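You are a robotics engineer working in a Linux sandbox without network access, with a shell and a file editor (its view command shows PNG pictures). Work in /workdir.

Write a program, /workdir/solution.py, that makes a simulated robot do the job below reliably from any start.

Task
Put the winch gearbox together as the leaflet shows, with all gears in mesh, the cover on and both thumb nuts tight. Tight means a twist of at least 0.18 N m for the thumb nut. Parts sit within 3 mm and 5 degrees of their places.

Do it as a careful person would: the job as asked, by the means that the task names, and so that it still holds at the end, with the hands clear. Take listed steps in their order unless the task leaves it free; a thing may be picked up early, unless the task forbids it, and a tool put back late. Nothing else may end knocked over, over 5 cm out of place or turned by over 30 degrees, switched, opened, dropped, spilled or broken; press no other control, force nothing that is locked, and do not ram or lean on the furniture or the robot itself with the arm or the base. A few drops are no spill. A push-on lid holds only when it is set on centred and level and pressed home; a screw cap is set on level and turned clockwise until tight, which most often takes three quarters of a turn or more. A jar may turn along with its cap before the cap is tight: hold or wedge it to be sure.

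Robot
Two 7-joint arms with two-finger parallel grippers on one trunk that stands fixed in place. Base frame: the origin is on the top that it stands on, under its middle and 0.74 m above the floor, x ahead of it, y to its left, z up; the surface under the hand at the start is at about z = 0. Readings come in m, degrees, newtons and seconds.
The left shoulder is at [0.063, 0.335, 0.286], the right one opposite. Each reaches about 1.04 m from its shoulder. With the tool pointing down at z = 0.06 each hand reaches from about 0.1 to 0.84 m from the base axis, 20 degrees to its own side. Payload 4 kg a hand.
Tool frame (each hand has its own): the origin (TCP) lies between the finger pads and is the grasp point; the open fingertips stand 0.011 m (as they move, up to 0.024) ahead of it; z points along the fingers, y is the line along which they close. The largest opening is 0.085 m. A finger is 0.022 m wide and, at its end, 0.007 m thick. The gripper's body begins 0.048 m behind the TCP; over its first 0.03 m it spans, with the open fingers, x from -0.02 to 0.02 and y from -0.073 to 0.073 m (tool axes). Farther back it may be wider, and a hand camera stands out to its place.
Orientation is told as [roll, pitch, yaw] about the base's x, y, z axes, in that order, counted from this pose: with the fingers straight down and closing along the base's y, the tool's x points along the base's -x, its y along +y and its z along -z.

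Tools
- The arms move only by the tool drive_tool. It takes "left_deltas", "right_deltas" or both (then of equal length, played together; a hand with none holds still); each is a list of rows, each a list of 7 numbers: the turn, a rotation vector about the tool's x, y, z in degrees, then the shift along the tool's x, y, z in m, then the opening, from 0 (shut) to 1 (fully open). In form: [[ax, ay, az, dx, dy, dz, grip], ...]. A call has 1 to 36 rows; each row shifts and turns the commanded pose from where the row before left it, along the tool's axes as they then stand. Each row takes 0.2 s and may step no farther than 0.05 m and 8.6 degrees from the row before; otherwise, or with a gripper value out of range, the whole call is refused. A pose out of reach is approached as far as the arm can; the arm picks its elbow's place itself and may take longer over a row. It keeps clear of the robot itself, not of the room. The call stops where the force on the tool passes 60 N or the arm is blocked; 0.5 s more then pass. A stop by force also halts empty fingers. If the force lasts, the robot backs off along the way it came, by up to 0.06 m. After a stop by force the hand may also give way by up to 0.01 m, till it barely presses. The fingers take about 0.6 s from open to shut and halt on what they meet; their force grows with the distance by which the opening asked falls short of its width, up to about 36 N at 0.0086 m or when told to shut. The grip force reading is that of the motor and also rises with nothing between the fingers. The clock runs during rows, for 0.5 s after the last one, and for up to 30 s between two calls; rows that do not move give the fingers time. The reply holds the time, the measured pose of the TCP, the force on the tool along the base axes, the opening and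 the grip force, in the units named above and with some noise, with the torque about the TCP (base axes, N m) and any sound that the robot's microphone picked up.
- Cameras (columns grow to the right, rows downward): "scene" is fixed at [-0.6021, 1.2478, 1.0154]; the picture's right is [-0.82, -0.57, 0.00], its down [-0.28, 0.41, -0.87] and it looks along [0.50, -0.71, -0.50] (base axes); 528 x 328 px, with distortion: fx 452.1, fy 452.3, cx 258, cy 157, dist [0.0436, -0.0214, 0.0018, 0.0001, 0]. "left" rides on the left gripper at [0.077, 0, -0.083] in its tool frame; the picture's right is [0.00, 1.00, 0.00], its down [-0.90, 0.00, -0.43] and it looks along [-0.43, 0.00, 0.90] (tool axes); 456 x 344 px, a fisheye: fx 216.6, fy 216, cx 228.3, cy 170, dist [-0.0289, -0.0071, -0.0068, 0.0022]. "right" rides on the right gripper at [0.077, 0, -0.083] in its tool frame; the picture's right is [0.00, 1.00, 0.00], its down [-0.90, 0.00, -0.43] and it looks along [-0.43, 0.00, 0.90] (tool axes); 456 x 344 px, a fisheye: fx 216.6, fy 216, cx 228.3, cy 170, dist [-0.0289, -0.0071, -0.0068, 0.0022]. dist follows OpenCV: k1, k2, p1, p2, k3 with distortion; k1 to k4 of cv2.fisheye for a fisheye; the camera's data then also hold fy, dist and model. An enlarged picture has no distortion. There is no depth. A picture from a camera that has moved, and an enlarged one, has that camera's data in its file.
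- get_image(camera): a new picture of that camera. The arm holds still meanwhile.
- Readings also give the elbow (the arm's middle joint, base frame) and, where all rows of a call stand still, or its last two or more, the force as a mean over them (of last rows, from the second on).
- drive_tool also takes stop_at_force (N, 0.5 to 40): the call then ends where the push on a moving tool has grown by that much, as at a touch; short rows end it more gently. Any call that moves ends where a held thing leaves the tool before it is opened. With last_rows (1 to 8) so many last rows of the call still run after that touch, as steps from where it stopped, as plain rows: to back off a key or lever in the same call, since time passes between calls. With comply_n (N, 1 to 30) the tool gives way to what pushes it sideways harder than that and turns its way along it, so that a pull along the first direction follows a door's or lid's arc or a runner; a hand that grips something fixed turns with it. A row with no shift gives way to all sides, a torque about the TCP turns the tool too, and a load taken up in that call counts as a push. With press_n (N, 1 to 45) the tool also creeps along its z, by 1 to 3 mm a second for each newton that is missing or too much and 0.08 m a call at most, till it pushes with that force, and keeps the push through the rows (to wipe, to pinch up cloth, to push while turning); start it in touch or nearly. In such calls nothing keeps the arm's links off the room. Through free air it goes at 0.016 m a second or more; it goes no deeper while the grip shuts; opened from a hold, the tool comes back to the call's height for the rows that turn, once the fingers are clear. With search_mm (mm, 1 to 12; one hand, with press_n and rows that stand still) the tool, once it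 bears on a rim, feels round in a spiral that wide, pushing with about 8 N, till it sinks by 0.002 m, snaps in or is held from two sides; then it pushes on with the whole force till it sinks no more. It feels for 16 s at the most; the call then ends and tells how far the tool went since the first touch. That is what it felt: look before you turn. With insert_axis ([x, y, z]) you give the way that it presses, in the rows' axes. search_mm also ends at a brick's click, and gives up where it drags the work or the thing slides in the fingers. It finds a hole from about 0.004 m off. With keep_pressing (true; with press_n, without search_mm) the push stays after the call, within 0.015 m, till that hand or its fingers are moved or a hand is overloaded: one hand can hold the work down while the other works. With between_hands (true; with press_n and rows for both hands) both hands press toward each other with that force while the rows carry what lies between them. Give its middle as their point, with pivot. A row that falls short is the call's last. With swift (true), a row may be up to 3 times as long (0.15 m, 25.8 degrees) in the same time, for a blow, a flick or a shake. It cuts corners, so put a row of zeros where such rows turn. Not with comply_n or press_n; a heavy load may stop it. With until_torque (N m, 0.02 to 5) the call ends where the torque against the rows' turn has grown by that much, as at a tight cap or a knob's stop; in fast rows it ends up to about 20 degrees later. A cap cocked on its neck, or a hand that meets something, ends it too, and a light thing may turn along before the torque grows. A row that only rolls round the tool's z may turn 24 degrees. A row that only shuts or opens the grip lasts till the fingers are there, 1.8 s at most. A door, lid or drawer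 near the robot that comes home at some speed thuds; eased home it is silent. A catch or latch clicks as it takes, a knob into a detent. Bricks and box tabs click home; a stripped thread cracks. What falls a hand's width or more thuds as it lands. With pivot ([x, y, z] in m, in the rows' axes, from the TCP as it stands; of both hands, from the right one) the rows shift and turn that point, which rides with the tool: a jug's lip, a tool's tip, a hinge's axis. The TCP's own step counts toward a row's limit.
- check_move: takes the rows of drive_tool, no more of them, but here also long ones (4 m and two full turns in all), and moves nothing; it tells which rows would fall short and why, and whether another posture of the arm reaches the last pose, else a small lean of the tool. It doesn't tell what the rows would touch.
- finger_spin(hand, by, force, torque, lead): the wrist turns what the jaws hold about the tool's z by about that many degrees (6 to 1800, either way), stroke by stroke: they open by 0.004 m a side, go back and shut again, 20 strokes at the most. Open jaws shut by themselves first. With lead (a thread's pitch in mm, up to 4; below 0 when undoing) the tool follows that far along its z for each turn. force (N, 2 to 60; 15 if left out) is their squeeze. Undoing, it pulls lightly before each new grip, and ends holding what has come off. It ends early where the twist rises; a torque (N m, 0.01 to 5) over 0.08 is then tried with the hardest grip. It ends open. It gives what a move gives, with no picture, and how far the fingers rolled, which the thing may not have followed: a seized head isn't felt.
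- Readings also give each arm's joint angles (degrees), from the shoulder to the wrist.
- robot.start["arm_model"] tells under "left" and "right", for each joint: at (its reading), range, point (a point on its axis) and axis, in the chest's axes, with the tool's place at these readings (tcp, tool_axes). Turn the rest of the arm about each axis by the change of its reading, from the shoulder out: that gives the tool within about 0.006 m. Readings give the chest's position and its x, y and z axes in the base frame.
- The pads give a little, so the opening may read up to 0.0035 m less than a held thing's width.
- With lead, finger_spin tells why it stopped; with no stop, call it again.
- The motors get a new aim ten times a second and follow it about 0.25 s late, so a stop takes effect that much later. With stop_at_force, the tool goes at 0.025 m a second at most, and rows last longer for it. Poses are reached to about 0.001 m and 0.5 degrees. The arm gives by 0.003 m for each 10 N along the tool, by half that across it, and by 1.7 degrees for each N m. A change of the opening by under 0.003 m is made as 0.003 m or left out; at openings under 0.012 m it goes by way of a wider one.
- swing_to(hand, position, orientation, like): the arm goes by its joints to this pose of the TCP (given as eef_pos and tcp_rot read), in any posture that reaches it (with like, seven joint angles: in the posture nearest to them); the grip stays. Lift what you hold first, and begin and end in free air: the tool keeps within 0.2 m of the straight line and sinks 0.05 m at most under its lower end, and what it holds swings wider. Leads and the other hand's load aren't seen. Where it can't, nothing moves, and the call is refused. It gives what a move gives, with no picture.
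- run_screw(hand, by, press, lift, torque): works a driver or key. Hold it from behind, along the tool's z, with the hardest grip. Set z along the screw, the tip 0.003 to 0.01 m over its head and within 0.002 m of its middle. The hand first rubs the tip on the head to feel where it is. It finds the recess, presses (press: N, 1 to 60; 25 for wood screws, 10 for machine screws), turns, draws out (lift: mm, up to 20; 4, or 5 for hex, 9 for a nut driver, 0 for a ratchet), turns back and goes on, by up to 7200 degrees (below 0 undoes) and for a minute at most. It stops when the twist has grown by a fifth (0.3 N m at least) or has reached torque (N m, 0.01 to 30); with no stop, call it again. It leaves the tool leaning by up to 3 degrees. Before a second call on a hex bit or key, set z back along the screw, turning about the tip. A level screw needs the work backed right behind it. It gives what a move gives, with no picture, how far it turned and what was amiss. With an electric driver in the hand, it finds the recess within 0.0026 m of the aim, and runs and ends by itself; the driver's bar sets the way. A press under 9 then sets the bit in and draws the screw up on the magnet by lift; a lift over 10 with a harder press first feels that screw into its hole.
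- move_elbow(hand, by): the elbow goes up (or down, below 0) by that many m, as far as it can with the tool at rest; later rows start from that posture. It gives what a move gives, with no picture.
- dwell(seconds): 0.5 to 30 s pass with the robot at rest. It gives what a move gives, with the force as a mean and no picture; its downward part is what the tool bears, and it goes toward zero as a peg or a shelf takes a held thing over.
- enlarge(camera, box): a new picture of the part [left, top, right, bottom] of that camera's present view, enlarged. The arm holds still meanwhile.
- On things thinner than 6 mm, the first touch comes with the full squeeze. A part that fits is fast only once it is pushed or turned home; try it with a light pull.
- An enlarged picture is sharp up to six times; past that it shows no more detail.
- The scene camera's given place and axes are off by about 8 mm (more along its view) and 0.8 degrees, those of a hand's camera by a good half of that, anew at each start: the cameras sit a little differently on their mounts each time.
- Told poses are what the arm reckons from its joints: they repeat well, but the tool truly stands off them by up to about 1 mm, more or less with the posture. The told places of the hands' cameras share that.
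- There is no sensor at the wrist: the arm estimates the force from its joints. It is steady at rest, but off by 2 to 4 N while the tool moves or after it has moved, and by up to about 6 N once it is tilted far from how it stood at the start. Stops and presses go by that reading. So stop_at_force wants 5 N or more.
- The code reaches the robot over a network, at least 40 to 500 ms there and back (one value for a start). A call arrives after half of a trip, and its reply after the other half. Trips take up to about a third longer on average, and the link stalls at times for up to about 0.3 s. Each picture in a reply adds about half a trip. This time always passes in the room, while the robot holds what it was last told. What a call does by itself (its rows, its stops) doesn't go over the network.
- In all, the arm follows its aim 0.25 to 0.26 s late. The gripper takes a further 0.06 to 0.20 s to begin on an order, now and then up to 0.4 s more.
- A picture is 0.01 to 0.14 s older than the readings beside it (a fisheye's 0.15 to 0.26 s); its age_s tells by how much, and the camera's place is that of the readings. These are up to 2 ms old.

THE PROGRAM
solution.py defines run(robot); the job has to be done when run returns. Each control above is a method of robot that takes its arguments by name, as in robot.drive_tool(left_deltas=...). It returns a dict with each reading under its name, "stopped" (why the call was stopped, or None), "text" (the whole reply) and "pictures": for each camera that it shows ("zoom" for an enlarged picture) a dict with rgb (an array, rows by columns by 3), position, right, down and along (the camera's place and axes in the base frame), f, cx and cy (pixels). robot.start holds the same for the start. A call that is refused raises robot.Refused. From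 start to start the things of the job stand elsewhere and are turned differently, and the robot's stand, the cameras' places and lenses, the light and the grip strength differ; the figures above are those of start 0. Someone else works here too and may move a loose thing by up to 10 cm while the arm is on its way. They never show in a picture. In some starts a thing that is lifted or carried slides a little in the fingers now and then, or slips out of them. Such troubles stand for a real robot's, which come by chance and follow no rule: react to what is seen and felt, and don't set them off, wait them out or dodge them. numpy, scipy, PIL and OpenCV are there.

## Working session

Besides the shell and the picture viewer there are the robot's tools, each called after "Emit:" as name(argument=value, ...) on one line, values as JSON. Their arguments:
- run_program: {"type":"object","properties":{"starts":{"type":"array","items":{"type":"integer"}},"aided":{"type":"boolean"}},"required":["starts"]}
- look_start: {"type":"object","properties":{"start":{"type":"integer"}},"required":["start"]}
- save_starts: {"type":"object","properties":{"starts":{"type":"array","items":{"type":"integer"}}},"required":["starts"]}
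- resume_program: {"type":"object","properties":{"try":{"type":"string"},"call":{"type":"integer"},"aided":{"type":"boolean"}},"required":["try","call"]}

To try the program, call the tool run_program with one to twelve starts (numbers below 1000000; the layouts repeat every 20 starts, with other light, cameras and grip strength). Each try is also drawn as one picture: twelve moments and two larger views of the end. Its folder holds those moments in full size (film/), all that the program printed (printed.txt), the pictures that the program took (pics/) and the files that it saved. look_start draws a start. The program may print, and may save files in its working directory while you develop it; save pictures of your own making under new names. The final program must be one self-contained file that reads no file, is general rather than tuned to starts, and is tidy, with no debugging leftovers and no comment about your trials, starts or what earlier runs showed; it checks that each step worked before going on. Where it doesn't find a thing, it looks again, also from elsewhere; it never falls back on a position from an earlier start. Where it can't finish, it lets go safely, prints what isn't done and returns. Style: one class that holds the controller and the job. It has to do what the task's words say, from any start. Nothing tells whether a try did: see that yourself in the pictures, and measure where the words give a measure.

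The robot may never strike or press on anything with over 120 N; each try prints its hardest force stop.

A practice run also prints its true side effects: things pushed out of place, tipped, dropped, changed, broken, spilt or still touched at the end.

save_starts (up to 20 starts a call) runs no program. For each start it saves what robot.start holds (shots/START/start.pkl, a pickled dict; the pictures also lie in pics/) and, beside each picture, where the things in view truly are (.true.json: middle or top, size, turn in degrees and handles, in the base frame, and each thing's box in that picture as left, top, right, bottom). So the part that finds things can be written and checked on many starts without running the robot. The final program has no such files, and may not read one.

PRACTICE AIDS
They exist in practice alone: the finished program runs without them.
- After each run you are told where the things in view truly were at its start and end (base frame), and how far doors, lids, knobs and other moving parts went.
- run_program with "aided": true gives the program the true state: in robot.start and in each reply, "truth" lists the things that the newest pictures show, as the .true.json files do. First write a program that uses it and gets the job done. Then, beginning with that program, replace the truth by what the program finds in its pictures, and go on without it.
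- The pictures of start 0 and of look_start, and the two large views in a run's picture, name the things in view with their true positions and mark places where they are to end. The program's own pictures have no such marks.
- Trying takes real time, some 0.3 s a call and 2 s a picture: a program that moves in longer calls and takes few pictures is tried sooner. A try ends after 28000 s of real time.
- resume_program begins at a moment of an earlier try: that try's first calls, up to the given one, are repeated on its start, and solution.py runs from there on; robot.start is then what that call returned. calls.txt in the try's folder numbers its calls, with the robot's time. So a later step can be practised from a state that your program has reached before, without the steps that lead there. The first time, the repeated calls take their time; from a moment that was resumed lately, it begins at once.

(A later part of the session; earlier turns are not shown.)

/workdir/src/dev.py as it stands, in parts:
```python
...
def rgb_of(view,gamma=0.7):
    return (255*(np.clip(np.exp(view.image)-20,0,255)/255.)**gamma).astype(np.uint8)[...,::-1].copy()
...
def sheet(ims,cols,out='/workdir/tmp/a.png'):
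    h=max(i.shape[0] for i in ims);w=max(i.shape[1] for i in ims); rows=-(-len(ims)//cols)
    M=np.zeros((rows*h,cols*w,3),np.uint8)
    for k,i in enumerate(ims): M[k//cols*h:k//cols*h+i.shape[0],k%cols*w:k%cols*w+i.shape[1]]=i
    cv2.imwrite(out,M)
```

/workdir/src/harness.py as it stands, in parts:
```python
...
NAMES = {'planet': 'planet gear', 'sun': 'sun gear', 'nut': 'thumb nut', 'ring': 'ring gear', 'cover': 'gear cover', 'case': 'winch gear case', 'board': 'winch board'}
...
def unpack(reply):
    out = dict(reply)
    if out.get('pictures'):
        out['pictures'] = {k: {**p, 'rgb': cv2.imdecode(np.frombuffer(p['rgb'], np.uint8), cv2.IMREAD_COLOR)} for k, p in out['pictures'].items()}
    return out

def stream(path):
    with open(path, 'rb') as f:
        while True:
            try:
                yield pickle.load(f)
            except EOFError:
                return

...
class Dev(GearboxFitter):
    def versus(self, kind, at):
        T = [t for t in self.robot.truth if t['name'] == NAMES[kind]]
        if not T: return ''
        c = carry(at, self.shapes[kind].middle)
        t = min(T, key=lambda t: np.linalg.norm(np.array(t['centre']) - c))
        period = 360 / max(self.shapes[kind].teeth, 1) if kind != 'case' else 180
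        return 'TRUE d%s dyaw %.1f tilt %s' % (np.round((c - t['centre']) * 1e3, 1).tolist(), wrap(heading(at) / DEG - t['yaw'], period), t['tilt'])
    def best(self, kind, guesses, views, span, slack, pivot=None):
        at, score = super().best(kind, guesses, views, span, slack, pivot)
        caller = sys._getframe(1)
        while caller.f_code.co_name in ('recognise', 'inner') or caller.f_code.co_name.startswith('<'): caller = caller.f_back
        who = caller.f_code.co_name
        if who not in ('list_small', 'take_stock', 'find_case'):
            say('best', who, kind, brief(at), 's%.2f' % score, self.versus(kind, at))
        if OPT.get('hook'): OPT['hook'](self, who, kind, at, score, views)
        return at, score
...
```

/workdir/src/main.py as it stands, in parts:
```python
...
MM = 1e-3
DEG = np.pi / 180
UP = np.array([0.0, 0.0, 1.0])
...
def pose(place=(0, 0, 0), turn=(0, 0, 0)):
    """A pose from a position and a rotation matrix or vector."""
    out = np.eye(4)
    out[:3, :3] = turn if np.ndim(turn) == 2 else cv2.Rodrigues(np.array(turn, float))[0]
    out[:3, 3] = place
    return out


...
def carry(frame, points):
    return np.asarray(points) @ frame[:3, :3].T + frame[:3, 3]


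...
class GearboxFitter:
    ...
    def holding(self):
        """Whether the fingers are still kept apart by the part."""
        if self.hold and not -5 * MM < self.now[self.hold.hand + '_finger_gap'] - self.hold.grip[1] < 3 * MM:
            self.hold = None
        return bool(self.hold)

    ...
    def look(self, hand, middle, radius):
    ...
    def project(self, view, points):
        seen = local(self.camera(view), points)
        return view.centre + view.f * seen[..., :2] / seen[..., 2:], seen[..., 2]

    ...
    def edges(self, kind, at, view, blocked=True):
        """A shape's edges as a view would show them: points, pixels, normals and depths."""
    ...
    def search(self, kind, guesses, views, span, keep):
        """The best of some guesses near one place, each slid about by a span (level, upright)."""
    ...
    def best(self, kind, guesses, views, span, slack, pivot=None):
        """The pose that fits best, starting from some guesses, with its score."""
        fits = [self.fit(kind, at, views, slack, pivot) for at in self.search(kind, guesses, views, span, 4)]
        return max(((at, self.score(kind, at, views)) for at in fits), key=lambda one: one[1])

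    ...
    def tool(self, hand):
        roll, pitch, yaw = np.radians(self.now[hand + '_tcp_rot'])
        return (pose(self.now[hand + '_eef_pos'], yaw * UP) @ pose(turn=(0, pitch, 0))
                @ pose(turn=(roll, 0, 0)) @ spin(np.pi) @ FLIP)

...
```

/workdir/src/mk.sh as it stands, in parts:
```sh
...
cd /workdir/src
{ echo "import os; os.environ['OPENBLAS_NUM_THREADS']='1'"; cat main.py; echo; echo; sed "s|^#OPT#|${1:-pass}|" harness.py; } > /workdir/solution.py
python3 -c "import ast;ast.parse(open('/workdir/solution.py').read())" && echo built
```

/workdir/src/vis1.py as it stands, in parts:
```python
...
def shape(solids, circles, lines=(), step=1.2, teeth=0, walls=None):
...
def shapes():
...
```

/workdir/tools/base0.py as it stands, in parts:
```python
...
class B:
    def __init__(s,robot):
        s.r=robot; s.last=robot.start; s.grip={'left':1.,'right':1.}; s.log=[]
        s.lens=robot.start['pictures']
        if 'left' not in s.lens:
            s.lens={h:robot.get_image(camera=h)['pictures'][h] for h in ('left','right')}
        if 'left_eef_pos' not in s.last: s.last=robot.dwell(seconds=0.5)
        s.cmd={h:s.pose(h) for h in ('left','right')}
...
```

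```bash
cd /workdir/runs; grep -E "> (fit_in|survey|set_down|pick_up|insert|seated)|TRAVEL|left the tool|blocked|< (pick_up|inspect|come_over) False|check_move|sound|stop_at_force': 10|mount|REFUS" 018_start21/log.txt | sed -E 's/stopped in row [0-9]+ \((left|right) hand\): the force on.*/FSTOP/; s/\{.stop_at_force.: ([0-9]+)\}/f\1/' | cut -c1-200
```

```text
  32   54.0   mount left [2.2 2.3 1.9] [0.23 0.32 0.4 ] case [0.3419 -0.1002 0.0120 h-0.4 t0.0] TRUE d[-0.1, -0.2, -10.0] dyaw 89.6 tilt 0
  41   74.4   mount right [-5.6  3.6 -4.7] [ 0.11 -0.3   0.1 ] case [0.3423 -0.0985 0.0120 h-0.3 t0.0] TRUE d[0.3, 1.5, -10.0] dyaw 89.7 tilt 0
  41   74.4 > fit_in ring gear
  46   95.2  > pick_up left ring[0.3566 0.0997 0.0120 h5.1 t0.0] s0.86
  56  114.1  > insert ring gear
  66  128.0   - drive_ l 8 f10 [0.2868, -0.108, 0.0717] F [-1.9, 1.5, 0.5] gap 0.012 39.1 
  69  133.1  > seated left ring gear
  75  139.8 > fit_in planet gear 1
  79  149.2  > pick_up left planet[0.2505 0.2497 0.0120 h16.6 t0.0] s0.83
  84  165.7  < pick_up False
  93  195.8  > pick_up right planet[0.2013 0.1774 0.0120 h22.7 t0.0] s0.85
 103  220.8  > insert planet gear 1
 116  240.9   - drive_ r 22 f10 [0.3758, -0.1008, 0.0878] F [0.5, 1.8, 2.2] gap 0.0216 38.9 FSTOP
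 122  251.8   - drive_ r 21 f10 [0.3758, -0.1004, 0.0949] F [0.5, 0.1, 1.8] gap 0.0211 38.7 FSTOP
 134  270.2   - drive_ r 21 f10 [0.3781, -0.1007, 0.0814] F [1.4, 1.1, 8.0] gap 0.0211 38.2 
 140  281.4   - drive_ r 21 f10 [0.378, -0.1003, 0.097] F [1.7, 0.3, 1.3] gap 0.0211 39.1 FSTOP
 152  296.4   - drive_ r 22 f10 [0.3759, -0.1015, 0.1059] F [0.1, -0.5, 1.1] gap 0.0211 38.6 FSTOP
 158  306.9   - drive_ r 21 f10 [0.3788, -0.1018, 0.0868] F [1.0, 2.0, -1.6] gap 0.0211 39.0 FSTOP
 164  320.0   - drive_ r 22 f10 [0.3788, -0.1003, 0.0811] F [2.5, -2.5, 6.0] gap 0.0211 38.6 
 166  324.8  > set_down
 177  347.0  > pick_up right planet[0.3711 -0.2617 0.0120 h-2.5 t0.0] s0.83
 187  372.8  > insert planet gear 1
 200  393.0   - drive_ r 21 f10 [0.3758, -0.1006, 0.0818] F [-0.7, -0.8, 2.7] gap 0.0221 38.5 FSTOP
 203  398.0  > seated right planet gear 1
 210  404.3 > fit_in planet gear 2
 215  418.5  > pick_up left planet[0.3924 0.2426 0.0120 h12.2 t0.0] s0.84
 225  444.2  > insert planet gear 2
 235  462.2   - drive_ l 22 f10 [0.3247, -0.0703, 0.0824] F [-4.8, 2.5, 6.9] gap 0.0211 38.3 
 238  468.3  > seated left planet gear 2
 245  475.4 > fit_in planet gear 3
 288  648.1  > survey
 313  694.9  > pick_up left planet[0.2841 0.1752 0.0120 h-5.8 t0.0] s0.83
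 323  718.9  > insert planet gear 3
 333  737.4   - drive_ l 21 f10 [0.3246, -0.1302, 0.0823] F [-1.6, 4.4, 4.9] gap 0.0216 39.5 
 339  748.8   - drive_ l 22 f10 [0.3253, -0.1289, 0.0963] F [-0.4, 2.9, -1.3] gap 0.0216 39.0 FSTOP
 348  763.5   - drive_ l 21 f10 [0.3249, -0.1297, 0.0888] F [-1.1, 2.2, -1.0] gap 0.0216 38.8 FSTOP
 357  778.6   - drive_ l 21 f10 [0.325, -0.13, 0.0887] F [-1.3, 0.3, -1.8] gap 0.0211 39.2 FSTOP
 363  789.7   - drive_ l 21 f10 [0.3237, -0.1303, 0.098] F [1.2, -0.7, -1.8] gap 0.0211 39.0 FSTOP
 369  802.0   - drive_ l 21 f10 [0.3238, -0.1304, 0.0815] F [-1.5, 1.9, 3.0] gap 0.0211 38.7 
 372  807.9  > seated left planet gear 3
 379  817.5 > fit_in sun gear
 384  834.6  > pick_up right sun[0.1829 -0.0057 0.0120 h21.3 t0.0] s0.78
 394  859.6  > insert sun gear
 404  877.4   - drive_ r 21 f10 [0.343, -0.1002, 0.0816] F [1.6, 0.9, 2.7] gap 0.0184 39.1 FSTOP
 407  882.9  > seated right sun gear
 413  890.0 > fit_in cover
 417  901.0  > pick_up right cover[0.3651 -0.4087 0.0120 h5.1 t0.0] s0.85
 429  920.5  > insert cover
 443  940.2   - drive_ r 17 f10 [0.3409, -0.1, 0.1] F [-0.4, 1.4, 2.0] gap 0.0432 38.0 
 446  945.1  > seated right cover
 452  951.7 > fit_in thumb nut 1
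 456  961.5  > pick_up right nut[0.1809 -0.2216 0.0120 h-0.2 t0.0] s0.72
 466  985.4  > set_down
 477 1009.3  > pick_up right nut[0.3518 -0.2623 0.0120 h-0.4 t0.0] s0.69
 487 1034.3  > insert thumb nut 1
 497 1048.7   - drive_ r 9 f10 [0.3428, -0.0241, 0.1117] F [0.4, 0.6, 6.9] gap 0.0264 38.5 
 503 1057.9   - drive_ r 10 f10 [0.3431, -0.024, 0.1119] F [0.5, 2.6, 1.4] gap 0.0264 38.4 FSTOP
 509 1066.2   - drive_ r 11 f10 [0.3434, -0.0261, 0.1186] F [-0.4, 0.7, 2.0] gap 0.0259 38.7 FSTOP
 515 1074.8   - drive_ r 9 f10 [0.3428, -0.024, 0.1116] F [-1.1, -1.0, 9.1] gap 0.0264 38.4 
 521 1084.0   - drive_ r 10 f10 [0.3432, -0.024, 0.1122] F [2.3, 0.2, 1.9] gap 0.0264 39.3 FSTOP
 527 1092.9   - drive_ r 9 f10 [0.3429, -0.0248, 0.1122] F [-0.3, 3.4, 6.7] gap 0.0264 38.9 
 536 1104.7   - drive_ r 10 f10 [0.3433, -0.0241, 0.1125] F [2.3, 0.4, 3.5] gap 0.0264 38.2 FSTOP
 538 1107.9  > set_down
 550 1137.2  > pick_up left nut[0.3517 0.0550 0.0120 h0.3 t0.0] s0.73
 560 1160.5  > insert thumb nut 1
 570 1173.5   - drive_ l 9 f10 [0.3426, -0.0239, 0.1119] F [-0.6, 2.1, 0.5] gap 0.0269 38.6 FSTOP
 576 1182.4   - drive_ l 9 f10 [0.3429, -0.0245, 0.112] F [-0.6, 1.0, 0.2] gap 0.0269 39.3 FSTOP
 582 1191.2   - drive_ l 9 f10 [0.3432, -0.0251, 0.1124] F [-0.7, 0.3, 1.2] gap 0.0269 38.9 FSTOP
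 588 1200.1   - drive_ l 9 f10 [0.3434, -0.0257, 0.1122] F [-0.4, 0.9, 0.9] gap 0.0269 38.7 FSTOP
 594 1209.2   - drive_ l 9 f10 [0.3436, -0.0262, 0.1126] F [-0.7, 1.1, 0.9] gap 0.0269 38.2 FSTOP
 603 1220.9   - drive_ l 9 f10 [0.344, -0.0263, 0.1125] F [-0.9, -1.1, 8.6] gap 0.0269 38.3 
 612 1232.0   - drive_ l 10 f10 [0.3441, -0.0247, 0.1196] F [-0.9, 0.6, 1.5] gap 0.0269 38.9 FSTOP
 614 1234.9  > set_down
 625 1257.4  > pick_up left nut[0.3328 0.0590 0.0120 h0.3 t0.0] s0.73
 635 1281.1  > insert thumb nut 1
 645 1293.8   - drive_ l 9 f10 [0.3417, -0.0241, 0.1118] F [-1.1, 1.8, 1.8] gap 0.0264 38.6 FSTOP
 651 1302.4   - drive_ l 9 f10 [0.3422, -0.0249, 0.1122] F [-0.6, 0.7, 1.2] gap 0.0264 38.9 FSTOP
 657 1311.2   - drive_ l 9 f10 [0.3427, -0.0255, 0.1123] F [0.5, 1.7, 0.2] gap 0.0264 38.4 FSTOP
 666 1322.9   - drive_ l 9 f10 [0.3419, -0.0257, 0.1125] F [-1.5, 1.9, 1.1] gap 0.0269 39.2 FSTOP
 672 1332.0   - drive_ l 9 f10 [0.3419, -0.0262, 0.1126] F [0.7, 1.2, 7.9] gap 0.0264 37.9 
 678 1341.0   - drive_ l 10 f10 [0.3427, -0.0269, 0.1128] F [-1.0, 0.3, 1.5] gap 0.0264 39.3 FSTOP
 690 1354.5   - drive_ l 10 f10 [0.3423, -0.0246, 0.1194] F [-0.9, 0.0, 1.5] gap 0.0264 38.9 FSTOP
 692 1357.3  > set_down
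 704 1386.3  > pick_up right nut[0.3318 0.0609 0.0120 h-0.2 t0.0] s0.71
 714 1407.3  > insert thumb nut 1
 724 1420.5   - drive_ r 9 f10 [0.3427, -0.0235, 0.1116] F [0.4, -0.7, 2.8] gap 0.0272 39.2 FSTOP
 733 1432.2   - drive_ r 9 f10 [0.3422, -0.0249, 0.1119] F [2.1, 1.7, 8.1] gap 0.0272 39.0 
 739 1441.3   - drive_ r 10 f10 [0.342, -0.0253, 0.1123] F [0.4, 1.1, 3.5] gap 0.0272 38.7 FSTOP
 745 1450.1   - drive_ r 9 f10 [0.3425, -0.025, 0.1125] F [2.1, 2.6, 1.8] gap 0.0272 39.1 FSTOP
 751 1458.3   - drive_ r 10 f10 [0.3421, -0.0265, 0.1196] F [1.2, -0.2, 3.7] gap 0.0272 38.8 FSTOP
 757 1466.8   - drive_ r 10 f10 [0.3432, -0.0251, 0.1125] F [2.6, 3.2, 3.0] gap 0.0272 39.1 FSTOP
 763 1475.4   - drive_ r 9 f10 [0.3428, -0.0247, 0.1132] F [0.2, 0.6, 2.3] gap 0.0269 39.0 FSTOP
 765 1478.6  > set_down
 777 1507.9  > pick_up left nut[0.3321 0.0559 0.0120 h0.4 t0.0] s0.74
 787 1530.3  > insert thumb nut 1
 800 1545.6   - drive_ l 9 f10 [0.3413, -0.0233, 0.1119] F [-0.1, 1.5, 1.3] gap 0.0269 38.7 FSTOP
 809 1557.2   - drive_ l 9 f10 [0.3416, -0.0239, 0.112] F [-2.8, 3.6, 8.1] gap 0.0269 38.7 
 815 1566.0   - drive_ l 9 f10 [0.3423, -0.0249, 0.1124] F [-0.7, 1.3, 0.6] gap 0.0269 39.0 FSTOP
 821 1574.6   - drive_ l 9 f10 [0.3415, -0.0251, 0.1127] F [-1.3, 0.7, 2.3] gap 0.0269 38.9 FSTOP
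 827 1584.1   - drive_ l 9 f10 [0.3417, -0.0254, 0.1128] F [-1.2, 0.4, 2.6] gap 0.0264 38.9 FSTOP
 833 1593.1   - drive_ l 9 f10 [0.3421, -0.026, 0.1131] F [-2.1, 0.9, 2.2] gap 0.0264 38.7 FSTOP
 835 1596.1   - drive_ l 3  [0.3412, -0.0264, 0.1298] F [-2.2, 0.4, 0.8] gap 0.0 20.8 stopped in row 3 (left hand): the held thing left the tool; the commanded pose is now the measured one
 836 1597.5  > seated left thumb nut 1
 842 1605.1 > fit_in thumb nut 2
 847 1619.0  > pick_up right nut[0.1631 -0.1487 0.0000 h-0.0 t0.0] s0.75
 857 1645.7  > set_down
 868 1670.0  > pick_up right nut[0.3542 -0.2627 0.0120 h-0.1 t0.0] s0.67
 878 1694.3  > insert thumb nut 2
 888 1707.0   - drive_ r 10 f10 [0.343, -0.1775, 0.1118] F [2.6, -0.9, 1.4] gap 0.0269 38.9 FSTOP
 894 1715.6   - drive_ r 9 f10 [0.3424, -0.178, 0.1121] F [-0.6, 1.2, 10.0] gap 0.0264 38.1 
 900 1724.5   - drive_ r 10 f10 [0.3429, -0.178, 0.112] F [0.6, 3.4, 3.6] gap 0.0264 39.1 FSTOP
 906 1733.4   - drive_ r 10 f10 [0.343, -0.1781, 0.1124] F [0.0, -3.4, 7.9] gap 0.0264 39.0 
 908 1736.4   - drive_ r 3  [0.3419, -0.1784, 0.1274] F [2.5, -0.1, 1.6] gap 0.0 21.1 stopped in row 3 (right hand): the held thing left the tool; the commanded pose is now the measured one
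 909 1737.8  > seated right thumb nut 2
```

```bash
cd /workdir/runs; awk '($1>=79 && $1<=146) || ($1>=245 && $1<=262) || ($1>=323 && $1<=372)' 018_start21/log.txt | grep -vE "examine (sun|nut|planet) .*s0\.[0-3]|choose (left|right)|< examine True|let_go|< come_over True|> inspect|find_case" | sed -E 's/stopped in row [0-9]+ \((left|right) hand\): the force on.*/FSTOP/; s/\{.stop_at_force.: ([0-9]+)\}/f\1/; s/best //; s/TRUE //; s/ +/ /g' | uniq -f1 | cut -c1-130 | awk '!/hold/ || NR%3==0'; grep -m1 -o "stopped in row 22.*" 018_start21/log.txt
```

```text
 79 149.2 examine planet [0.2505 0.2492 0.0128 h16.7 t1.5] s0.83 d[-0.4, -0.5, 0.2] dyaw -0.3 tilt 0
 79 149.2 examine sun [0.2511 0.2497 0.0410 az-1.1 t9.6] s0.43 d[69.8, 255.3, 1.8] dyaw -11.9 tilt 0
 79 149.2 examine nut [0.2540 0.2509 0.0431 az-0.9 t16.8] s0.53 d[90.1, 399.0, 28.0] dyaw 10.8 tilt 0
 79 149.2 > pick_up left planet[0.2505 0.2497 0.0120 h16.6 t0.0] s0.83
 80 149.2 < choose opt c1.0 [0.2537 0.2483 0.0532 az-23.4 t10.0]
 81 160.2 - drive_ l 1 [0.2696, 0.2566, 0.2296] F [-1.6, -0.4, -1.4] gap 0.0365 0.1 
 83 163.6 pick_up planet [0.2526 0.2478 0.0120 h18.0 t0.0] s0.03 d[-32.4, 71.8, -0.6] dyaw -1.0 tilt 0
 84 165.7 < pick_up False
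 85 169.5 > examine right planet[0.2505 0.2497 0.0120 h16.6 t0.0] s0.83
 89 179.7 examine nut [0.2338 0.2736 -0.0007 h-0.6 t85.4] s0.54 d[70.8, 416.3, -8.2] dyaw 62.4 tilt 0
 89 179.7 > examine right planet[0.2006 0.1744 0.0124 h21.1 t0.6] s0.59
 93 195.8 examine planet [0.2014 0.1772 0.0124 h22.8 t1.4] s0.85 d[0.3, 1.5, -0.2] dyaw -0.2 tilt 0
 93 195.8 examine nut [0.2002 0.1811 0.0437 az103.3 t13.8] s0.52 d[38.8, 330.3, 28.5] dyaw 85.6 tilt 0
 93 195.8 > pick_up right planet[0.2013 0.1774 0.0120 h22.7 t0.0] s0.85
 94 195.8 < choose opt c0.0 [0.2013 0.1774 0.0535 az72.7 t0.0]
 95 207.1 - drive_ r 1 [0.2001, 0.1905, 0.23] F [1.2, -0.7, 2.1] gap 0.0365 0.0 
 97 210.3 pick_up planet [0.2010 0.1771 0.0124 h22.6 t0.0] s0.68 d[-0.0, 1.1, -0.2] dyaw -0.4 tilt 0
 99 215.3 - drive_ r 11 f8 [0.2008, 0.1772, 0.0542] F [0.3, 0.5, 2.3] gap 0.0365 0.1 
 100 216.7 - drive_ r 1 [0.2008, 0.1775, 0.0532] F [1.0, -1.6, 0.7] gap 0.0216 38.7 
 103 220.8 in_hand planet [0.2012 0.1791 0.1102 h22.2 t3.0] s0.54 d[-0.1, 2.5, 1.6] dyaw -0.8 tilt 0
 103 220.8 in_hand planet [0.2011 0.1783 0.1102 h24.5 t1.0] s0.59 d[-0.1, 2.3, 1.6] dyaw 1.5 tilt 0
 103 220.8 < pick_up True
 103 220.8 > insert planet gear 1
 104 220.8 < choose opt c0.0 [0.3750 -0.1014 0.0798 az-4.1 t0.6]
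 104 220.8 > come_over planet gear 1 0.0000
 106 225.6 in_hand planet [0.3749 -0.0988 0.0994 h-54.4 t2.8] s0.51 d[0.2, 2.1, 1.7] dyaw -0.4 tilt 1
 106 225.6 in_hand planet [0.3750 -0.0990 0.1005 h-30.4 t0.2] s0.50 d[1.0, 2.1, 2.9] dyaw -0.4 tilt 1
 107 225.6 check_case case [0.3420 -0.0983 0.0120 h0.3 t0.0] s0.64 d[0.0, 1.7, -10.0] dyaw -89.7 tilt 0
 110 230.3 in_hand planet [0.3762 -0.0983 0.0717 h-52.3 t2.7] s0.51 d[0.8, 1.8, 2.1] dyaw -1.3 tilt 3
 110 230.3 in_hand planet [0.3757 -0.0981 0.0713 h-50.2 t3.3] s0.58 d[0.4, 1.9, 1.7] dyaw 0.8 tilt 3
 110 230.3 hold [-0.5 -2.1 38.5] lean [-0.3 0.5] h -48.9
 111 230.3 check_case case [0.3420 -0.0980 0.0120 h0.5 t0.0] s0.58 d[-0.0, 2.0, -10.0] dyaw -89.5 tilt 0
 113 233.2 in_hand planet [0.3771 -0.0975 0.0709 h-53.3 t3.2] s0.48 d[1.4, 2.5, 2.3] dyaw -0.3 tilt 1
 113 233.2 in_hand planet [0.3767 -0.0975 0.0717 h-52.3 t0.4] s0.51 d[1.8, 2.6, 3.1] dyaw 0.7 tilt 1
 114 233.2 check_case case [0.3423 -0.0979 0.0120 h0.5 t0.0] s0.60 d[0.3, 2.1, -10.0] dyaw -89.5 tilt 0
 116 240.9 - drive_ r 22 f10 [0.3758, -0.1008, 0.0878] F [0.5, 1.8, 2.2] gap 0.0216 38.9 FSTOP
 119 245.3 in_hand planet [0.3771 -0.0979 0.0716 h-43.2 t1.5] s0.52 d[0.8, 2.1, 3.0] dyaw 0.8 tilt 2
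 120 245.3 check_case case [0.3418 -0.0982 0.0120 h0.6 t0.0] s0.62 d[-0.2, 1.8, -10.0] dyaw -89.4 tilt 0
 122 251.8 - drive_ r 21 f10 [0.3758, -0.1004, 0.0949] F [0.5, 0.1, 1.8] gap 0.0211 38.7 FSTOP
 125 255.7 in_hand planet [0.3778 -0.0978 0.0706 h-60.2 t8.2] s0.52 d[0.9, 1.4, 1.9] dyaw -0.2 tilt 5
 125 255.7 in_hand planet [0.3775 -0.0978 0.0702 h-38.1 t8.0] s0.56 d[0.6, 1.4, 1.5] dyaw -2.1 tilt 5
 126 255.7 check_case case [0.3420 -0.0983 0.0120 h-1.2 t0.0] s0.61 d[-0.0, 1.7, -10.0] dyaw 88.8 tilt 0
 128 258.8 in_hand planet [0.3760 -0.0995 0.0721 h-33.3 t2.8] s0.50 d[1.6, 1.7, 2.5] dyaw -1.3 tilt 3
 128 258.8 in_hand planet [0.3759 -0.0995 0.0721 h-33.2 t3.0] s0.50 d[1.6, 1.7, 2.5] dyaw -1.2 tilt 3
 129 258.8 check_case case [0.3414 -0.0985 0.0120 h-0.5 t0.0] s0.67 d[-0.6, 1.5, -10.0] dyaw 89.5 tilt 0
 131 261.7 in_hand planet [0.3744 -0.0980 0.0709 h-33.4 t0.3] s0.49 d[1.4, 2.1, 2.3] dyaw -1.4 tilt 1
 131 261.7 in_hand planet [0.3742 -0.0978 0.0706 h-30.8 t0.8] s0.56 d[1.3, 2.0, 2.0] dyaw 1.2 tilt 1
 131 261.7 hold [ 1.8 -1.9 38.8] lean [-0.9 -5.1] h -29.8
 132 261.7 check_case case [0.3413 -0.0980 0.0120 h-0.4 t0.0] s0.68 d[-0.7, 2.0, -10.0] dyaw 89.6 tilt 0
 134 270.2 - drive_ r 21 f10 [0.3781, -0.1007, 0.0814] F [1.4, 1.1, 8.0] gap 0.0211 38.2 
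 137 275.0 in_hand planet [0.3765 -0.0978 0.0717 h-26.2 t1.7] s0.46 d[1.1, 2.3, 2.1] dyaw -0.2 tilt 1
 137 275.0 in_hand planet [0.3762 -0.0978 0.0714 h-3.6 t1.1] s0.55 d[0.9, 2.2, 1.8] dyaw -1.6 tilt 1
 138 275.0 check_case case [0.3413 -0.0982 0.0120 h-0.6 t0.0] s0.63 d[-0.7, 1.8, -10.0] dyaw 89.4 tilt 0
 140 281.4 - drive_ r 21 f10 [0.378, -0.1003, 0.097] F [1.7, 0.3, 1.3] gap 0.0211 39.1 FSTOP
 143 285.3 in_hand planet [0.3760 -0.0985 0.0715 h-12.9 t2.1] s0.49 d[1.6, 1.7, 2.9] dyaw -0.9 tilt 2
 143 285.3 in_hand planet [0.3763 -0.0985 0.0711 h-12.6 t4.2] s0.51 d[1.3, 1.6, 2.5] dyaw -0.6 tilt 2
 144 285.3 check_case case [0.3412 -0.0985 0.0120 h-0.3 t0.0] s0.67 d[-0.8, 1.5, -10.0] dyaw 89.7 tilt 0
 146 288.2 in_hand planet [0.3747 -0.0991 0.0717 h-14.2 t2.1] s0.51 d[1.2, 2.0, 2.0] dyaw -1.2 tilt 3
 245 475.4 seated ring [0.3417 -0.1000 0.0400 h18.3 t0.0] s0.70 d[-0.3, -0.0, 0.0] dyaw 3.7 tilt 0
 245 475.4 seated planet [0.3749 -0.1005 0.0400 h18.3 t0.0] s0.74 d[-0.1, -0.5, -0.6] dyaw -0.7 tilt 0
 245 475.4 < seated True
 245 475.4 > fit_in planet gear 3
 246 482.9 > examine right planet[0.4590 -0.6649 0.0017 h8.7 t30.8] s0.21
 250 490.9 < examine False
 250 490.9 > examine right nut[0.1588 -0.1543 0.0001 h0.0 t5.3] s0.87
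 254 506.7 examine nut [0.1623 -0.1516 -0.0002 h-0.4 t12.7] s0.77 d[-0.4, 0.0, -1.0] dyaw 62.6 tilt 0
 254 506.7 > examine right nut[0.1767 -0.2210 0.0127 h-1.5 t21.4] s0.87
 258 522.5 examine nut [0.1800 -0.2240 0.0125 h-0.4 t9.5] s0.70 d[-0.6, 0.1, -0.2] dyaw -168.4 tilt 0
 258 522.5 > examine right sun[0.1855 -0.0059 0.0120 h-9.0 t0.3] s0.63
 262 537.3 examine sun [0.1830 -0.0056 0.0120 h21.3 t0.4] s0.78 d[-0.0, 1.4, -0.6] dyaw -0.7 tilt 0
 323 718.9 in_hand planet [0.2849 0.1744 0.1094 h-5.4 t2.9] s0.52 d[0.4, -0.1, 1.7] dyaw -0.4 tilt 0
 323 718.9 in_hand planet [0.2848 0.1745 0.1093 h16.7 t2.8] s0.59 d[0.3, 0.0, 1.7] dyaw -2.3 tilt 0
 323 718.9 < pick_up True
 323 718.9 > insert planet gear 3
 324 718.9 < choose opt c0.0 [0.3243 -0.1338 0.0804 az35.3 t3.0]
 324 718.9 > come_over planet gear 3 0.5236
 326 724.1 in_hand planet [0.3241 -0.1332 0.1001 h88.2 t0.5] s0.51 d[-0.0, 0.8, 1.5] dyaw -1.8 tilt 2
 326 724.1 in_hand planet [0.3242 -0.1334 0.1010 h91.6 t2.9] s0.54 d[0.5, 1.2, 2.3] dyaw 1.6 tilt 2
 327 724.1 check_case case [0.3417 -0.0999 0.0120 h-0.2 t0.0] s0.70 d[-0.3, 0.1, -10.0] dyaw 89.8 tilt 0
 330 728.9 in_hand planet [0.3243 -0.1295 0.0711 h87.6 t0.4] s0.54 d[0.3, 0.6, 2.5] dyaw 0.6 tilt 1
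 330 728.9 in_hand planet [0.3242 -0.1295 0.0712 h87.6 t0.6] s0.54 d[0.3, 0.6, 2.6] dyaw 0.6 tilt 1
 330 728.9 hold [ 1.2 -0.5 39.6] lean [-0.8 0.6] h 55.4
 331 728.9 check_case case [0.3415 -0.0995 0.0120 h0.1 t0.0] s0.67 d[-0.5, 0.5, -10.0] dyaw -89.9 tilt 0
 333 737.4 - drive_ l 21 f10 [0.3246, -0.1302, 0.0823] F [-1.6, 4.4, 4.9] gap 0.0216 39.5 
 336 742.2 in_hand planet [0.3244 -0.1290 0.0703 h74.9 t0.4] s0.54 d[0.3, 1.0, 2.7] dyaw 0.9 tilt 1
 336 742.2 in_hand planet [0.3241 -0.1289 0.0701 h74.6 t0.8] s0.56 d[0.1, 0.9, 2.5] dyaw 0.6 tilt 1
 337 742.2 check_case case [0.3416 -0.0995 0.0120 h-0.1 t0.0] s0.70 d[-0.4, 0.5, -10.0] dyaw 89.9 tilt 0
 339 748.8 - drive_ l 22 f10 [0.3253, -0.1289, 0.0963] F [-0.4, 2.9, -1.3] gap 0.0216 39.0 FSTOP
 342 752.6 in_hand planet [0.3261 -0.1292 0.0699 h84.1 t2.9] s0.49 d[-0.6, 0.6, 1.3] dyaw -0.9 tilt 0
 342 752.6 in_hand planet [0.3257 -0.1292 0.0696 h85.2 t2.6] s0.55 d[-0.8, 0.5, 1.0] dyaw 0.2 tilt 0
 343 752.6 check_case case [0.3420 -0.0997 0.0120 h0.1 t0.0] s0.66 d[-0.0, 0.3, -10.0] dyaw -89.9 tilt 0
 345 755.7 in_hand planet [0.3247 -0.1288 0.0714 h83.0 t0.5] s0.52 d[-0.4, 0.3, 0.8] dyaw -0.0 tilt 2
 345 755.7 in_hand planet [0.3247 -0.1287 0.0714 h104.7 t0.3] s0.53 d[-0.4, 0.3, 0.8] dyaw -2.3 tilt 2
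 346 755.7 check_case case [0.3416 -0.0998 0.0120 h0.1 t0.0] s0.69 d[-0.4, 0.2, -10.0] dyaw -89.9 tilt 0
 348 763.5 - drive_ l 21 f10 [0.3249, -0.1297, 0.0888] F [-1.1, 2.2, -1.0] gap 0.0216 38.8 FSTOP
 351 767.9 in_hand planet [0.3260 -0.1279 0.0720 h121.2 t1.1] s0.52 d[-0.1, 1.4, 2.4] dyaw -1.8 tilt 1
 351 767.9 in_hand planet [0.3258 -0.1280 0.0717 h120.9 t0.9] s0.53 d[-0.2, 1.2, 2.1] dyaw -2.1 tilt 1
 352 767.9 check_case case [0.3415 -0.0996 0.0120 h0.1 t0.0] s0.68 d[-0.5, 0.4, -10.0] dyaw -89.9 tilt 0
 354 770.8 in_hand planet [0.3254 -0.1288 0.0713 h118.1 t1.2] s0.49 d[0.1, 1.2, 2.7] dyaw -0.9 tilt 1
 354 770.8 in_hand planet [0.3248 -0.1289 0.0713 h120.2 t0.5] s0.57 d[-0.2, 1.2, 2.7] dyaw 1.2 tilt 1
 355 770.8 check_case case [0.3415 -0.0997 0.0120 h0.2 t0.0] s0.67 d[-0.5, 0.3, -10.0] dyaw -89.8 tilt 0
 357 778.6 - drive_ l 21 f10 [0.325, -0.13, 0.0887] F [-1.3, 0.3, -1.8] gap 0.0211 39.2 FSTOP
 360 783.0 in_hand planet [0.3243 -0.1296 0.0707 h126.7 t1.7] s0.55 d[-0.4, 0.7, 2.1] dyaw 0.7 tilt 2
 360 783.0 in_hand planet [0.3244 -0.1296 0.0710 h126.5 t2.0] s0.55 d[-0.3, 0.8, 2.4] dyaw 0.5 tilt 2
 361 783.0 check_case case [0.3414 -0.0998 0.0120 h0.1 t0.0] s0.68 d[-0.6, 0.2, -10.0] dyaw -89.9 tilt 0
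 363 789.7 - drive_ l 21 f10 [0.3237, -0.1303, 0.098] F [1.2, -0.7, -1.8] gap 0.0211 39.0 FSTOP
 366 793.4 in_hand planet [0.3254 -0.1292 0.0712 h113.4 t0.6] s0.53 d[0.4, 1.0, 1.6] dyaw 1.4 tilt 1
 366 793.4 in_hand planet [0.3256 -0.1289 0.0712 h134.0 t0.6] s0.55 d[0.6, 0.9, 1.6] dyaw -2.0 tilt 1
 366 793.4 hold [ 1.8 -0.5 39.2] lean [-0.2 0.1] h 107.6
 367 793.4 check_case case [0.3417 -0.0997 0.0120 h0.1 t0.0] s0.65 d[-0.3, 0.3, -10.0] dyaw -89.9 tilt 0
 369 802.0 - drive_ l 21 f10 [0.3238, -0.1304, 0.0815] F [-1.5, 1.9, 3.0] gap 0.0211 38.7 
 370 804.1 - drive_ l 1 [0.3238, -0.1303, 0.0815] F [-0.8, -0.4, -0.8] gap 0.0288 0.0 
 372 807.9 > seated left planet gear 3
```

```bash
cd /workdir/src; cat > tp.py <<'E'
# offline tape tools
import os; os.environ['OPENBLAS_NUM_THREADS']='1'
import sys,time,re
src=open('/workdir/src/main.py').read()+'\n'+open('/workdir/src/harness.py').read()
exec(compile(src,'prog','exec'))
from dev import sheet,rgb_of
def calls(run):
    return list(stream('/workdir/runs/%s/tape.pkl'%run))
def mounts(run):
    out={}
    for l in open('/workdir/runs/%s/log.txt'%run):
        m=re.search(r'mount (\w+) \[(.*?)\] \[(.*?)\]',l)
        if m: out[m[1]]=pose(np.array(m[2].split(),float)*MM,np.array(m[3].split(),float)*DEG)
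    return out
class Still:
    """a robot that serves one recorded picture"""
    def __init__(s,start): s.start=start; s.truth=[]
    def enlarge(s,**k): s.truth=s.reply.get('truth',[]); return s.reply
def session(run):
    C=calls(run); r=Still(unpack(C[0][2])); e=Dev(r); e.mount=mounts(run)
    def view(n):
        assert C[n][0]=='enlarge',C[n][0]
        k=n
        while 'left_eef_pos' not in C[k][2]: k-=1
        e.now=dict(C[k][2]); r.reply=unpack(C[n][2]); h=C[n][1]['camera']
        v=e.look(h,carry(e.tool(h),0.05*UP),0.03); v.truth=r.truth; v.tool=e.tool(h); v.gap=e.now[h+'_finger_gap']
        return v
    return e,C,view
def true_pose(e,v,kind,near):
    t=min([t for t in v.truth if t['name']==NAMES[kind]],key=lambda t:np.linalg.norm(t['centre']-near))
    return pose(t['centre'],UP*t['yaw']*DEG)@pose(-e.shapes[kind].middle),t
def overlay(e,view,items,scale=1.,text=''):
    im=cv2.resize(rgb_of(view),None,fx=scale,fy=scale,interpolation=cv2.INTER_CUBIC if scale>=1 else cv2.INTER_AREA)
    for kind,at in items:
        for u in e.edges(kind,at,view)[1]:
            x,y=np.round((u+.5)*scale-.5).astype(int)
            if 0<=x<im.shape[1] and 0<=y<im.shape[0]: im[y:y+2,x:x+2]=(255,0,255) if kind!='cover' else (255,255,0)
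    cv2.putText(im,text,(3,12),0,0.42,(0,255,255))
    return im
E
cat > u1.py <<'E'
from tp import *
ims=[]
for run,n,kind in (('018_start21',110,'planet'),('018_start29',132,'planet'),('018_start29',278,'sun'),('018_start29',405,'nut'),('018_start29',89,'ring'),('018_start29',349,'cover')):
    e,C,view=session(run); v=view(n)
    at,t=true_pose(e,v,kind,v.tool[:3,3])
    at,s=e.best(kind,[at],[v],3*MM,[4*MM]*3+[2*DEG,2*DEG,3*DEG])
    print(kind,v.image.shape,'%.2f'%s,e.versus(kind,at),C[n][1]['box'],'mm/px %.3f'%(e.project(v,at[:3,3])[1]/v.f*1e3))
    ims.append(overlay(e,v,[(kind,at)],460/max(v.image.shape)))
sheet(ims,3)
E
python3 u1.py
```

```text
Traceback (most recent call last):
  File "/workdir/src/u1.py", line 6, in <module>
    at,s=e.best(kind,[at],[v],3*MM,[4*MM]*3+[2*DEG,2*DEG,3*DEG])
         ~~~~~~^^^^^^^^^^^^^^^^^^^^^^^^^^^^^^^^^^^^^^^^^^^^^^^^^
  File "prog", line 1302, in best
AttributeError: 'NoneType' object has no attribute 'f_code'
```

View /workdir/tmp/a.png

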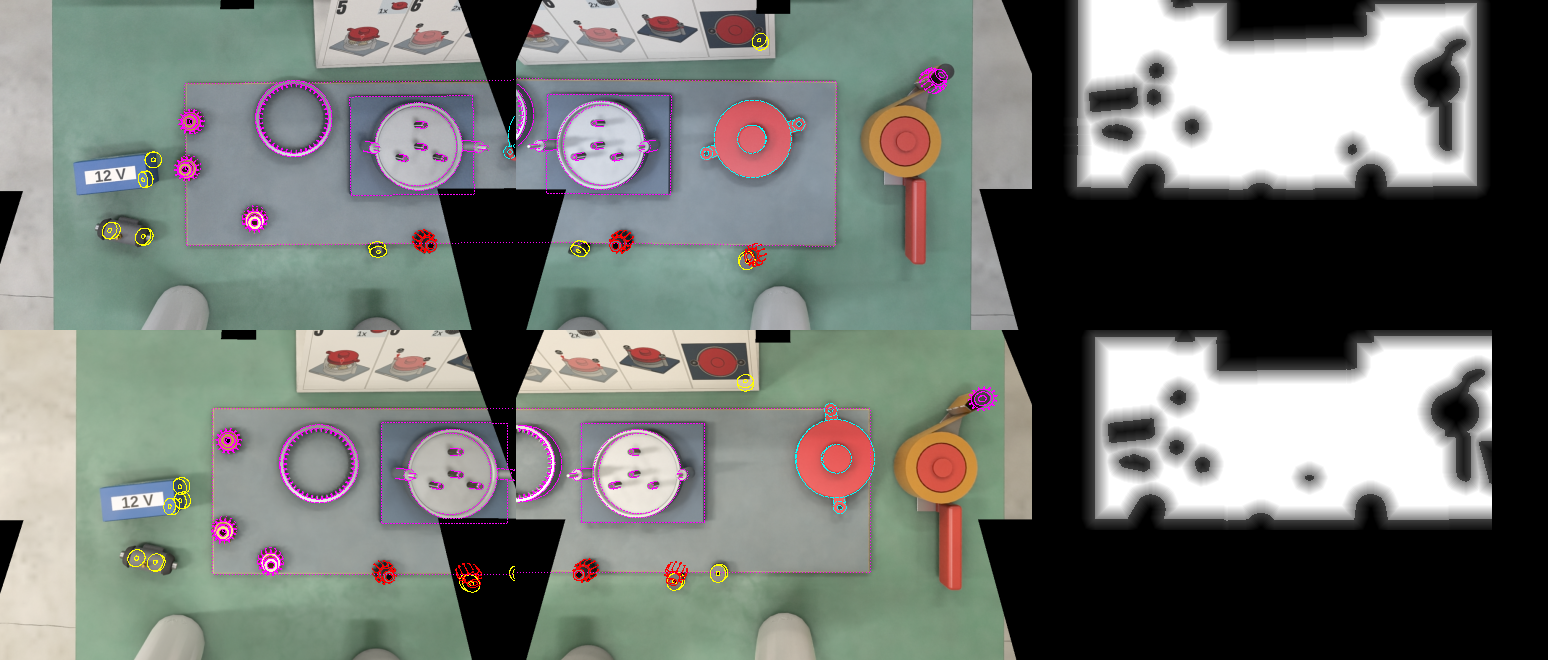

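```bash
cd /workdir/src; sed -i "s/while caller.f_code.co_name in ('recognise', 'inner') or caller.f_code.co_name.startswith('<'): caller = caller.f_back/while caller.f_back and (caller.f_code.co_name in ('recognise', 'inner') or caller.f_code.co_name.startswith('<')): caller = caller.f_back/" harness.py; python3 u1.py
```

```text
planet (456, 456, 3) 0.49 TRUE d[1.0, 1.8, 2.2] dyaw -1.0 tilt 3 [184, 158, 279, 235] mm/px 0.149
planet (456, 456, 3) 0.46 TRUE d[-0.1, 0.6, 1.0] dyaw -0.9 tilt 3 [178, 149, 277, 232] mm/px 0.149
sun (456, 456, 3) 0.45 TRUE d[1.4, 1.3, 0.8] dyaw -0.9 tilt 0 [178, 155, 273, 235] mm/px 0.134
nut (456, 456, 3) 0.62 TRUE d[2.9, 1.9, 3.9] dyaw -0.0 tilt 2 [184, 165, 270, 235] mm/px 0.110
ring (456, 456, 3) 0.27 TRUE d[3.1, 2.8, 1.0] dyaw -0.7 tilt 6 [202, 83, 399, 272] mm/px 0.411
cover (456, 456, 3) 0.64 TRUE d[2.0, 1.3, 0.8] dyaw -0.3 tilt 3 [72, 6, 380, 276] mm/px 0.787
```

View /workdir/tmp/a.png

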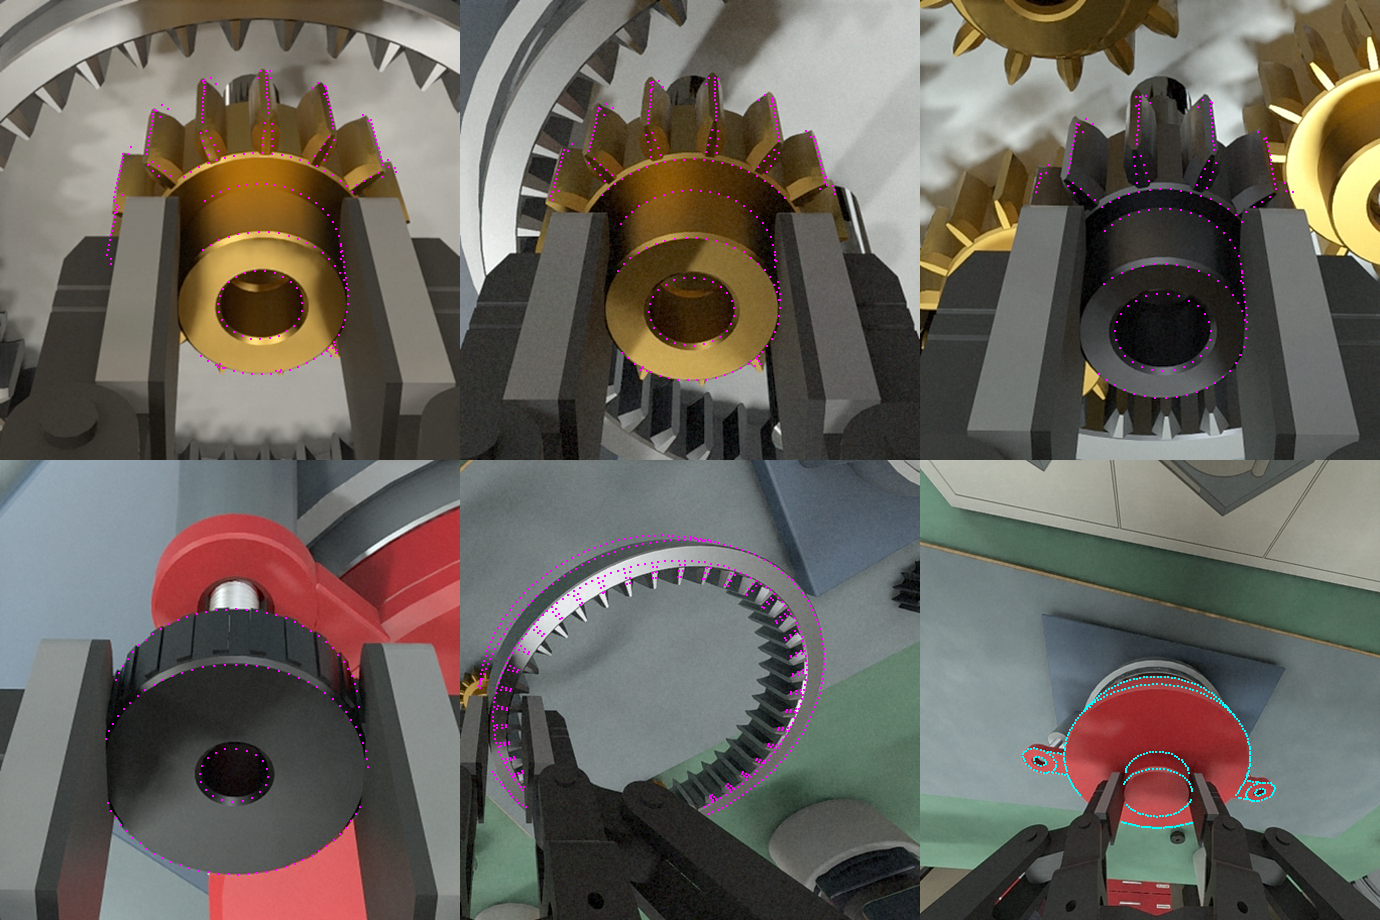

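```bash
cd /workdir/src; cat > u2.py <<'E'
from tp import *
for run,hands,every in (('018_start29',['left'],3),('018_start29',['right'],9),('018_start21',['left'],16)):
    C=calls(run); k=0
    for n,(name,kw,r) in enumerate(C):
        for h in hands:
            if name=='start' or name=='drive_tool' and h+'_deltas' in kw and len(kw[h+'_deltas'])>8:
                k+=1
                if k%every==1 or (run[-2:]=='29' and h=='left' and 183<n<200): print(run[-2:],n,h[0],np.round(r[h+'_eef_pos'],2),np.round(r[h+'_tcp_rot']).astype(int),np.round(r[h+'_joint angles']).astype(int),np.round(r[h+'_elbow'],2))
C=calls('018_start29'); print(C[199][2]['text'])
E
python3 u2.py
```

```text
29 0 l [0.5  0.21 0.29] [0 0 0] [-17  30 -53  82  24  79 143] [0.26 0.4  0.65]
29 5 l [0.31 0.26 0.45] [  0   0 180] [ 49  -8  27  87   4 101 -22] [0.03 0.38 0.7 ]
29 27 l [ 0.34 -0.12  0.17] [  0   0 122] [ 79  40  36  81 -24  67  19] [0.12 0.06 0.61]
29 56 l [0.31 0.31 0.45] [   0    0 -180] [ 54 -12  37  88   7 101 -17] [0.02 0.4  0.7 ]
29 78 l [0.35 0.07 0.23] [   0    0 -175] [ 93  29  74 105 -30  70 -15] [0.06 0.12 0.65]
29 91 l [ 0.37 -0.1   0.13] [  2   0 160] [ 83  47  54  88 -42  66  -1] [0.11 0.02 0.57]
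29 112 l [0.33 0.13 0.23] [ 0  0 96] [ 78  11  50 113 -10  60  60] [0.08 0.25 0.7 ]
29 121 l [0.33 0.15 0.05] [  0   0 151] [ 62  33  39 130 -43  30  40] [0.17 0.13 0.64]
29 139 l [ 0.38 -0.15  0.17] [ 0  0 78] [ 71  44  29  71 -21  71  60] [0.16 0.05 0.59]
29 185 l [0.47 0.16 0.23] [  0   0 109] [156 -42 103  96  41  77  11] [0.32 0.43 0.6 ]
29 187 l [0.48 0.19 0.23] [   0    0 -151] [161 -29 129  95  24  68 -67] [0.25 0.38 0.66]
29 191 l [0.49 0.19 0.09] [ 24 -14 119] [164 -68 116  74  40  91  11] [0.44 0.42 0.45]
29 194 l [0.47 0.19 0.05] [ 24 -14 119] [163 -70 118  80  42  85   9] [0.44 0.43 0.43]
29 220 l [0.33 0.53 0.33] [  0   0 180] [ 75 -29  81 100  28  86   3] [0.02 0.52 0.66]
29 0 r [ 0.49 -0.24  0.33] [0 0 0] [-29  30 -67  80  28  87 143] [ 0.24 -0.44  0.65]
29 44 r [0.34 0.06 0.23] [  0   0 -77] [63 27 13 87 -6 67 54] [ 0.15 -0.16  0.66]
29 156 r [0.15 0.11 0.05] [   6    8 -161] [ 92  41  12 103   4  38 -68] [ 0.05 -0.05  0.6 ]
29 230 r [0.4  0.15 0.05] [   0    0 -125] [52 52 -6 74  6 54 -3] [ 0.27 -0.07  0.55]
29 273 r [ 0.34 -0.15  0.14] [  0   0 155] [ 36  18   5 120  -2  42 -55] [ 0.17 -0.26  0.68]
29 324 r [ 0.33 -0.53  0.33] [   0    0 -180] [-11   4  28  99  -2  78  39] [ 0.09 -0.34  0.71]
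29 366 r [ 0.2  -0.26  0.23] [  0   0 -97] [ 45 -17  12 135   4  62  47] [-0.02 -0.42  0.69]
29 400 r [ 0.34 -0.07  0.13] [  -1    2 -140] [ 60  24  24 117 -16  40  14] [ 0.15 -0.18  0.67]
29 445 r [ 0.36 -0.31  0.07] [ -1 -30 151] [ 23  48  48 110 -38  75  19] [ 0.35 -0.21  0.56]
29 486 r [ 0.35 -0.23  0.11] [   0   -8 -160] [ 58  30  53 123 -29  50  34] [ 0.18 -0.16  0.65]
21 0 l [0.54 0.41 0.26] [0 0 0] [  25   34   59   82  -30   80 -145] [0.28 0.24 0.63]
21 78 l [0.27 0.26 0.23] [   0    0 -155] [-107    8 -128  127    7   58  -50] [0.03 0.37 0.7 ]
21 274 l [0.3  0.34 0.23] [   0    0 -132] [-119    5 -115  125    5   58  -48] [0.03 0.35 0.7 ]
21 348 l [ 0.32 -0.13  0.09] [   0   -2 -152] [  37   50  -40   85   32   57 -112] [0.32 0.14 0.56]
21 588 l [ 0.34 -0.03  0.11] [ -1  -8 130] [ 24  49 -50  90  37  69 -34] [0.35 0.21 0.57]
21 690 l [ 0.34 -0.02  0.12] [ -6 -11 130] [ 30  48 -44  87  35  73 -32] [0.33 0.18 0.57]
21 843 l [0.33 0.53 0.33] [   0    0 -180] [-29   4   9  98  -1  78  38] [0.08 0.35 0.71]
left hand would fall short: row 4, 5, 6, 7, 8, 9 (row 4: joint 1 at its end (1 is at the shoulder); short by 0.027 m and 9.0 degrees; another posture of the arm reaches the last pose)
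```

```bash
cd /workdir/src; cat > u3.py <<'E'
from tp import *
ims=[]
for run,n,kind in (('018_start21',110,'planet'),('018_start21',330,'planet')):
    e,C,view=session(run); v=view(n)
    ims.append(cv2.resize(rgb_of(v,0.6)[50:390,90:430],None,fx=2,fy=2,interpolation=cv2.INTER_CUBIC))
sheet(ims,2)
E
python3 u3.py
```

```text
(no output)
```

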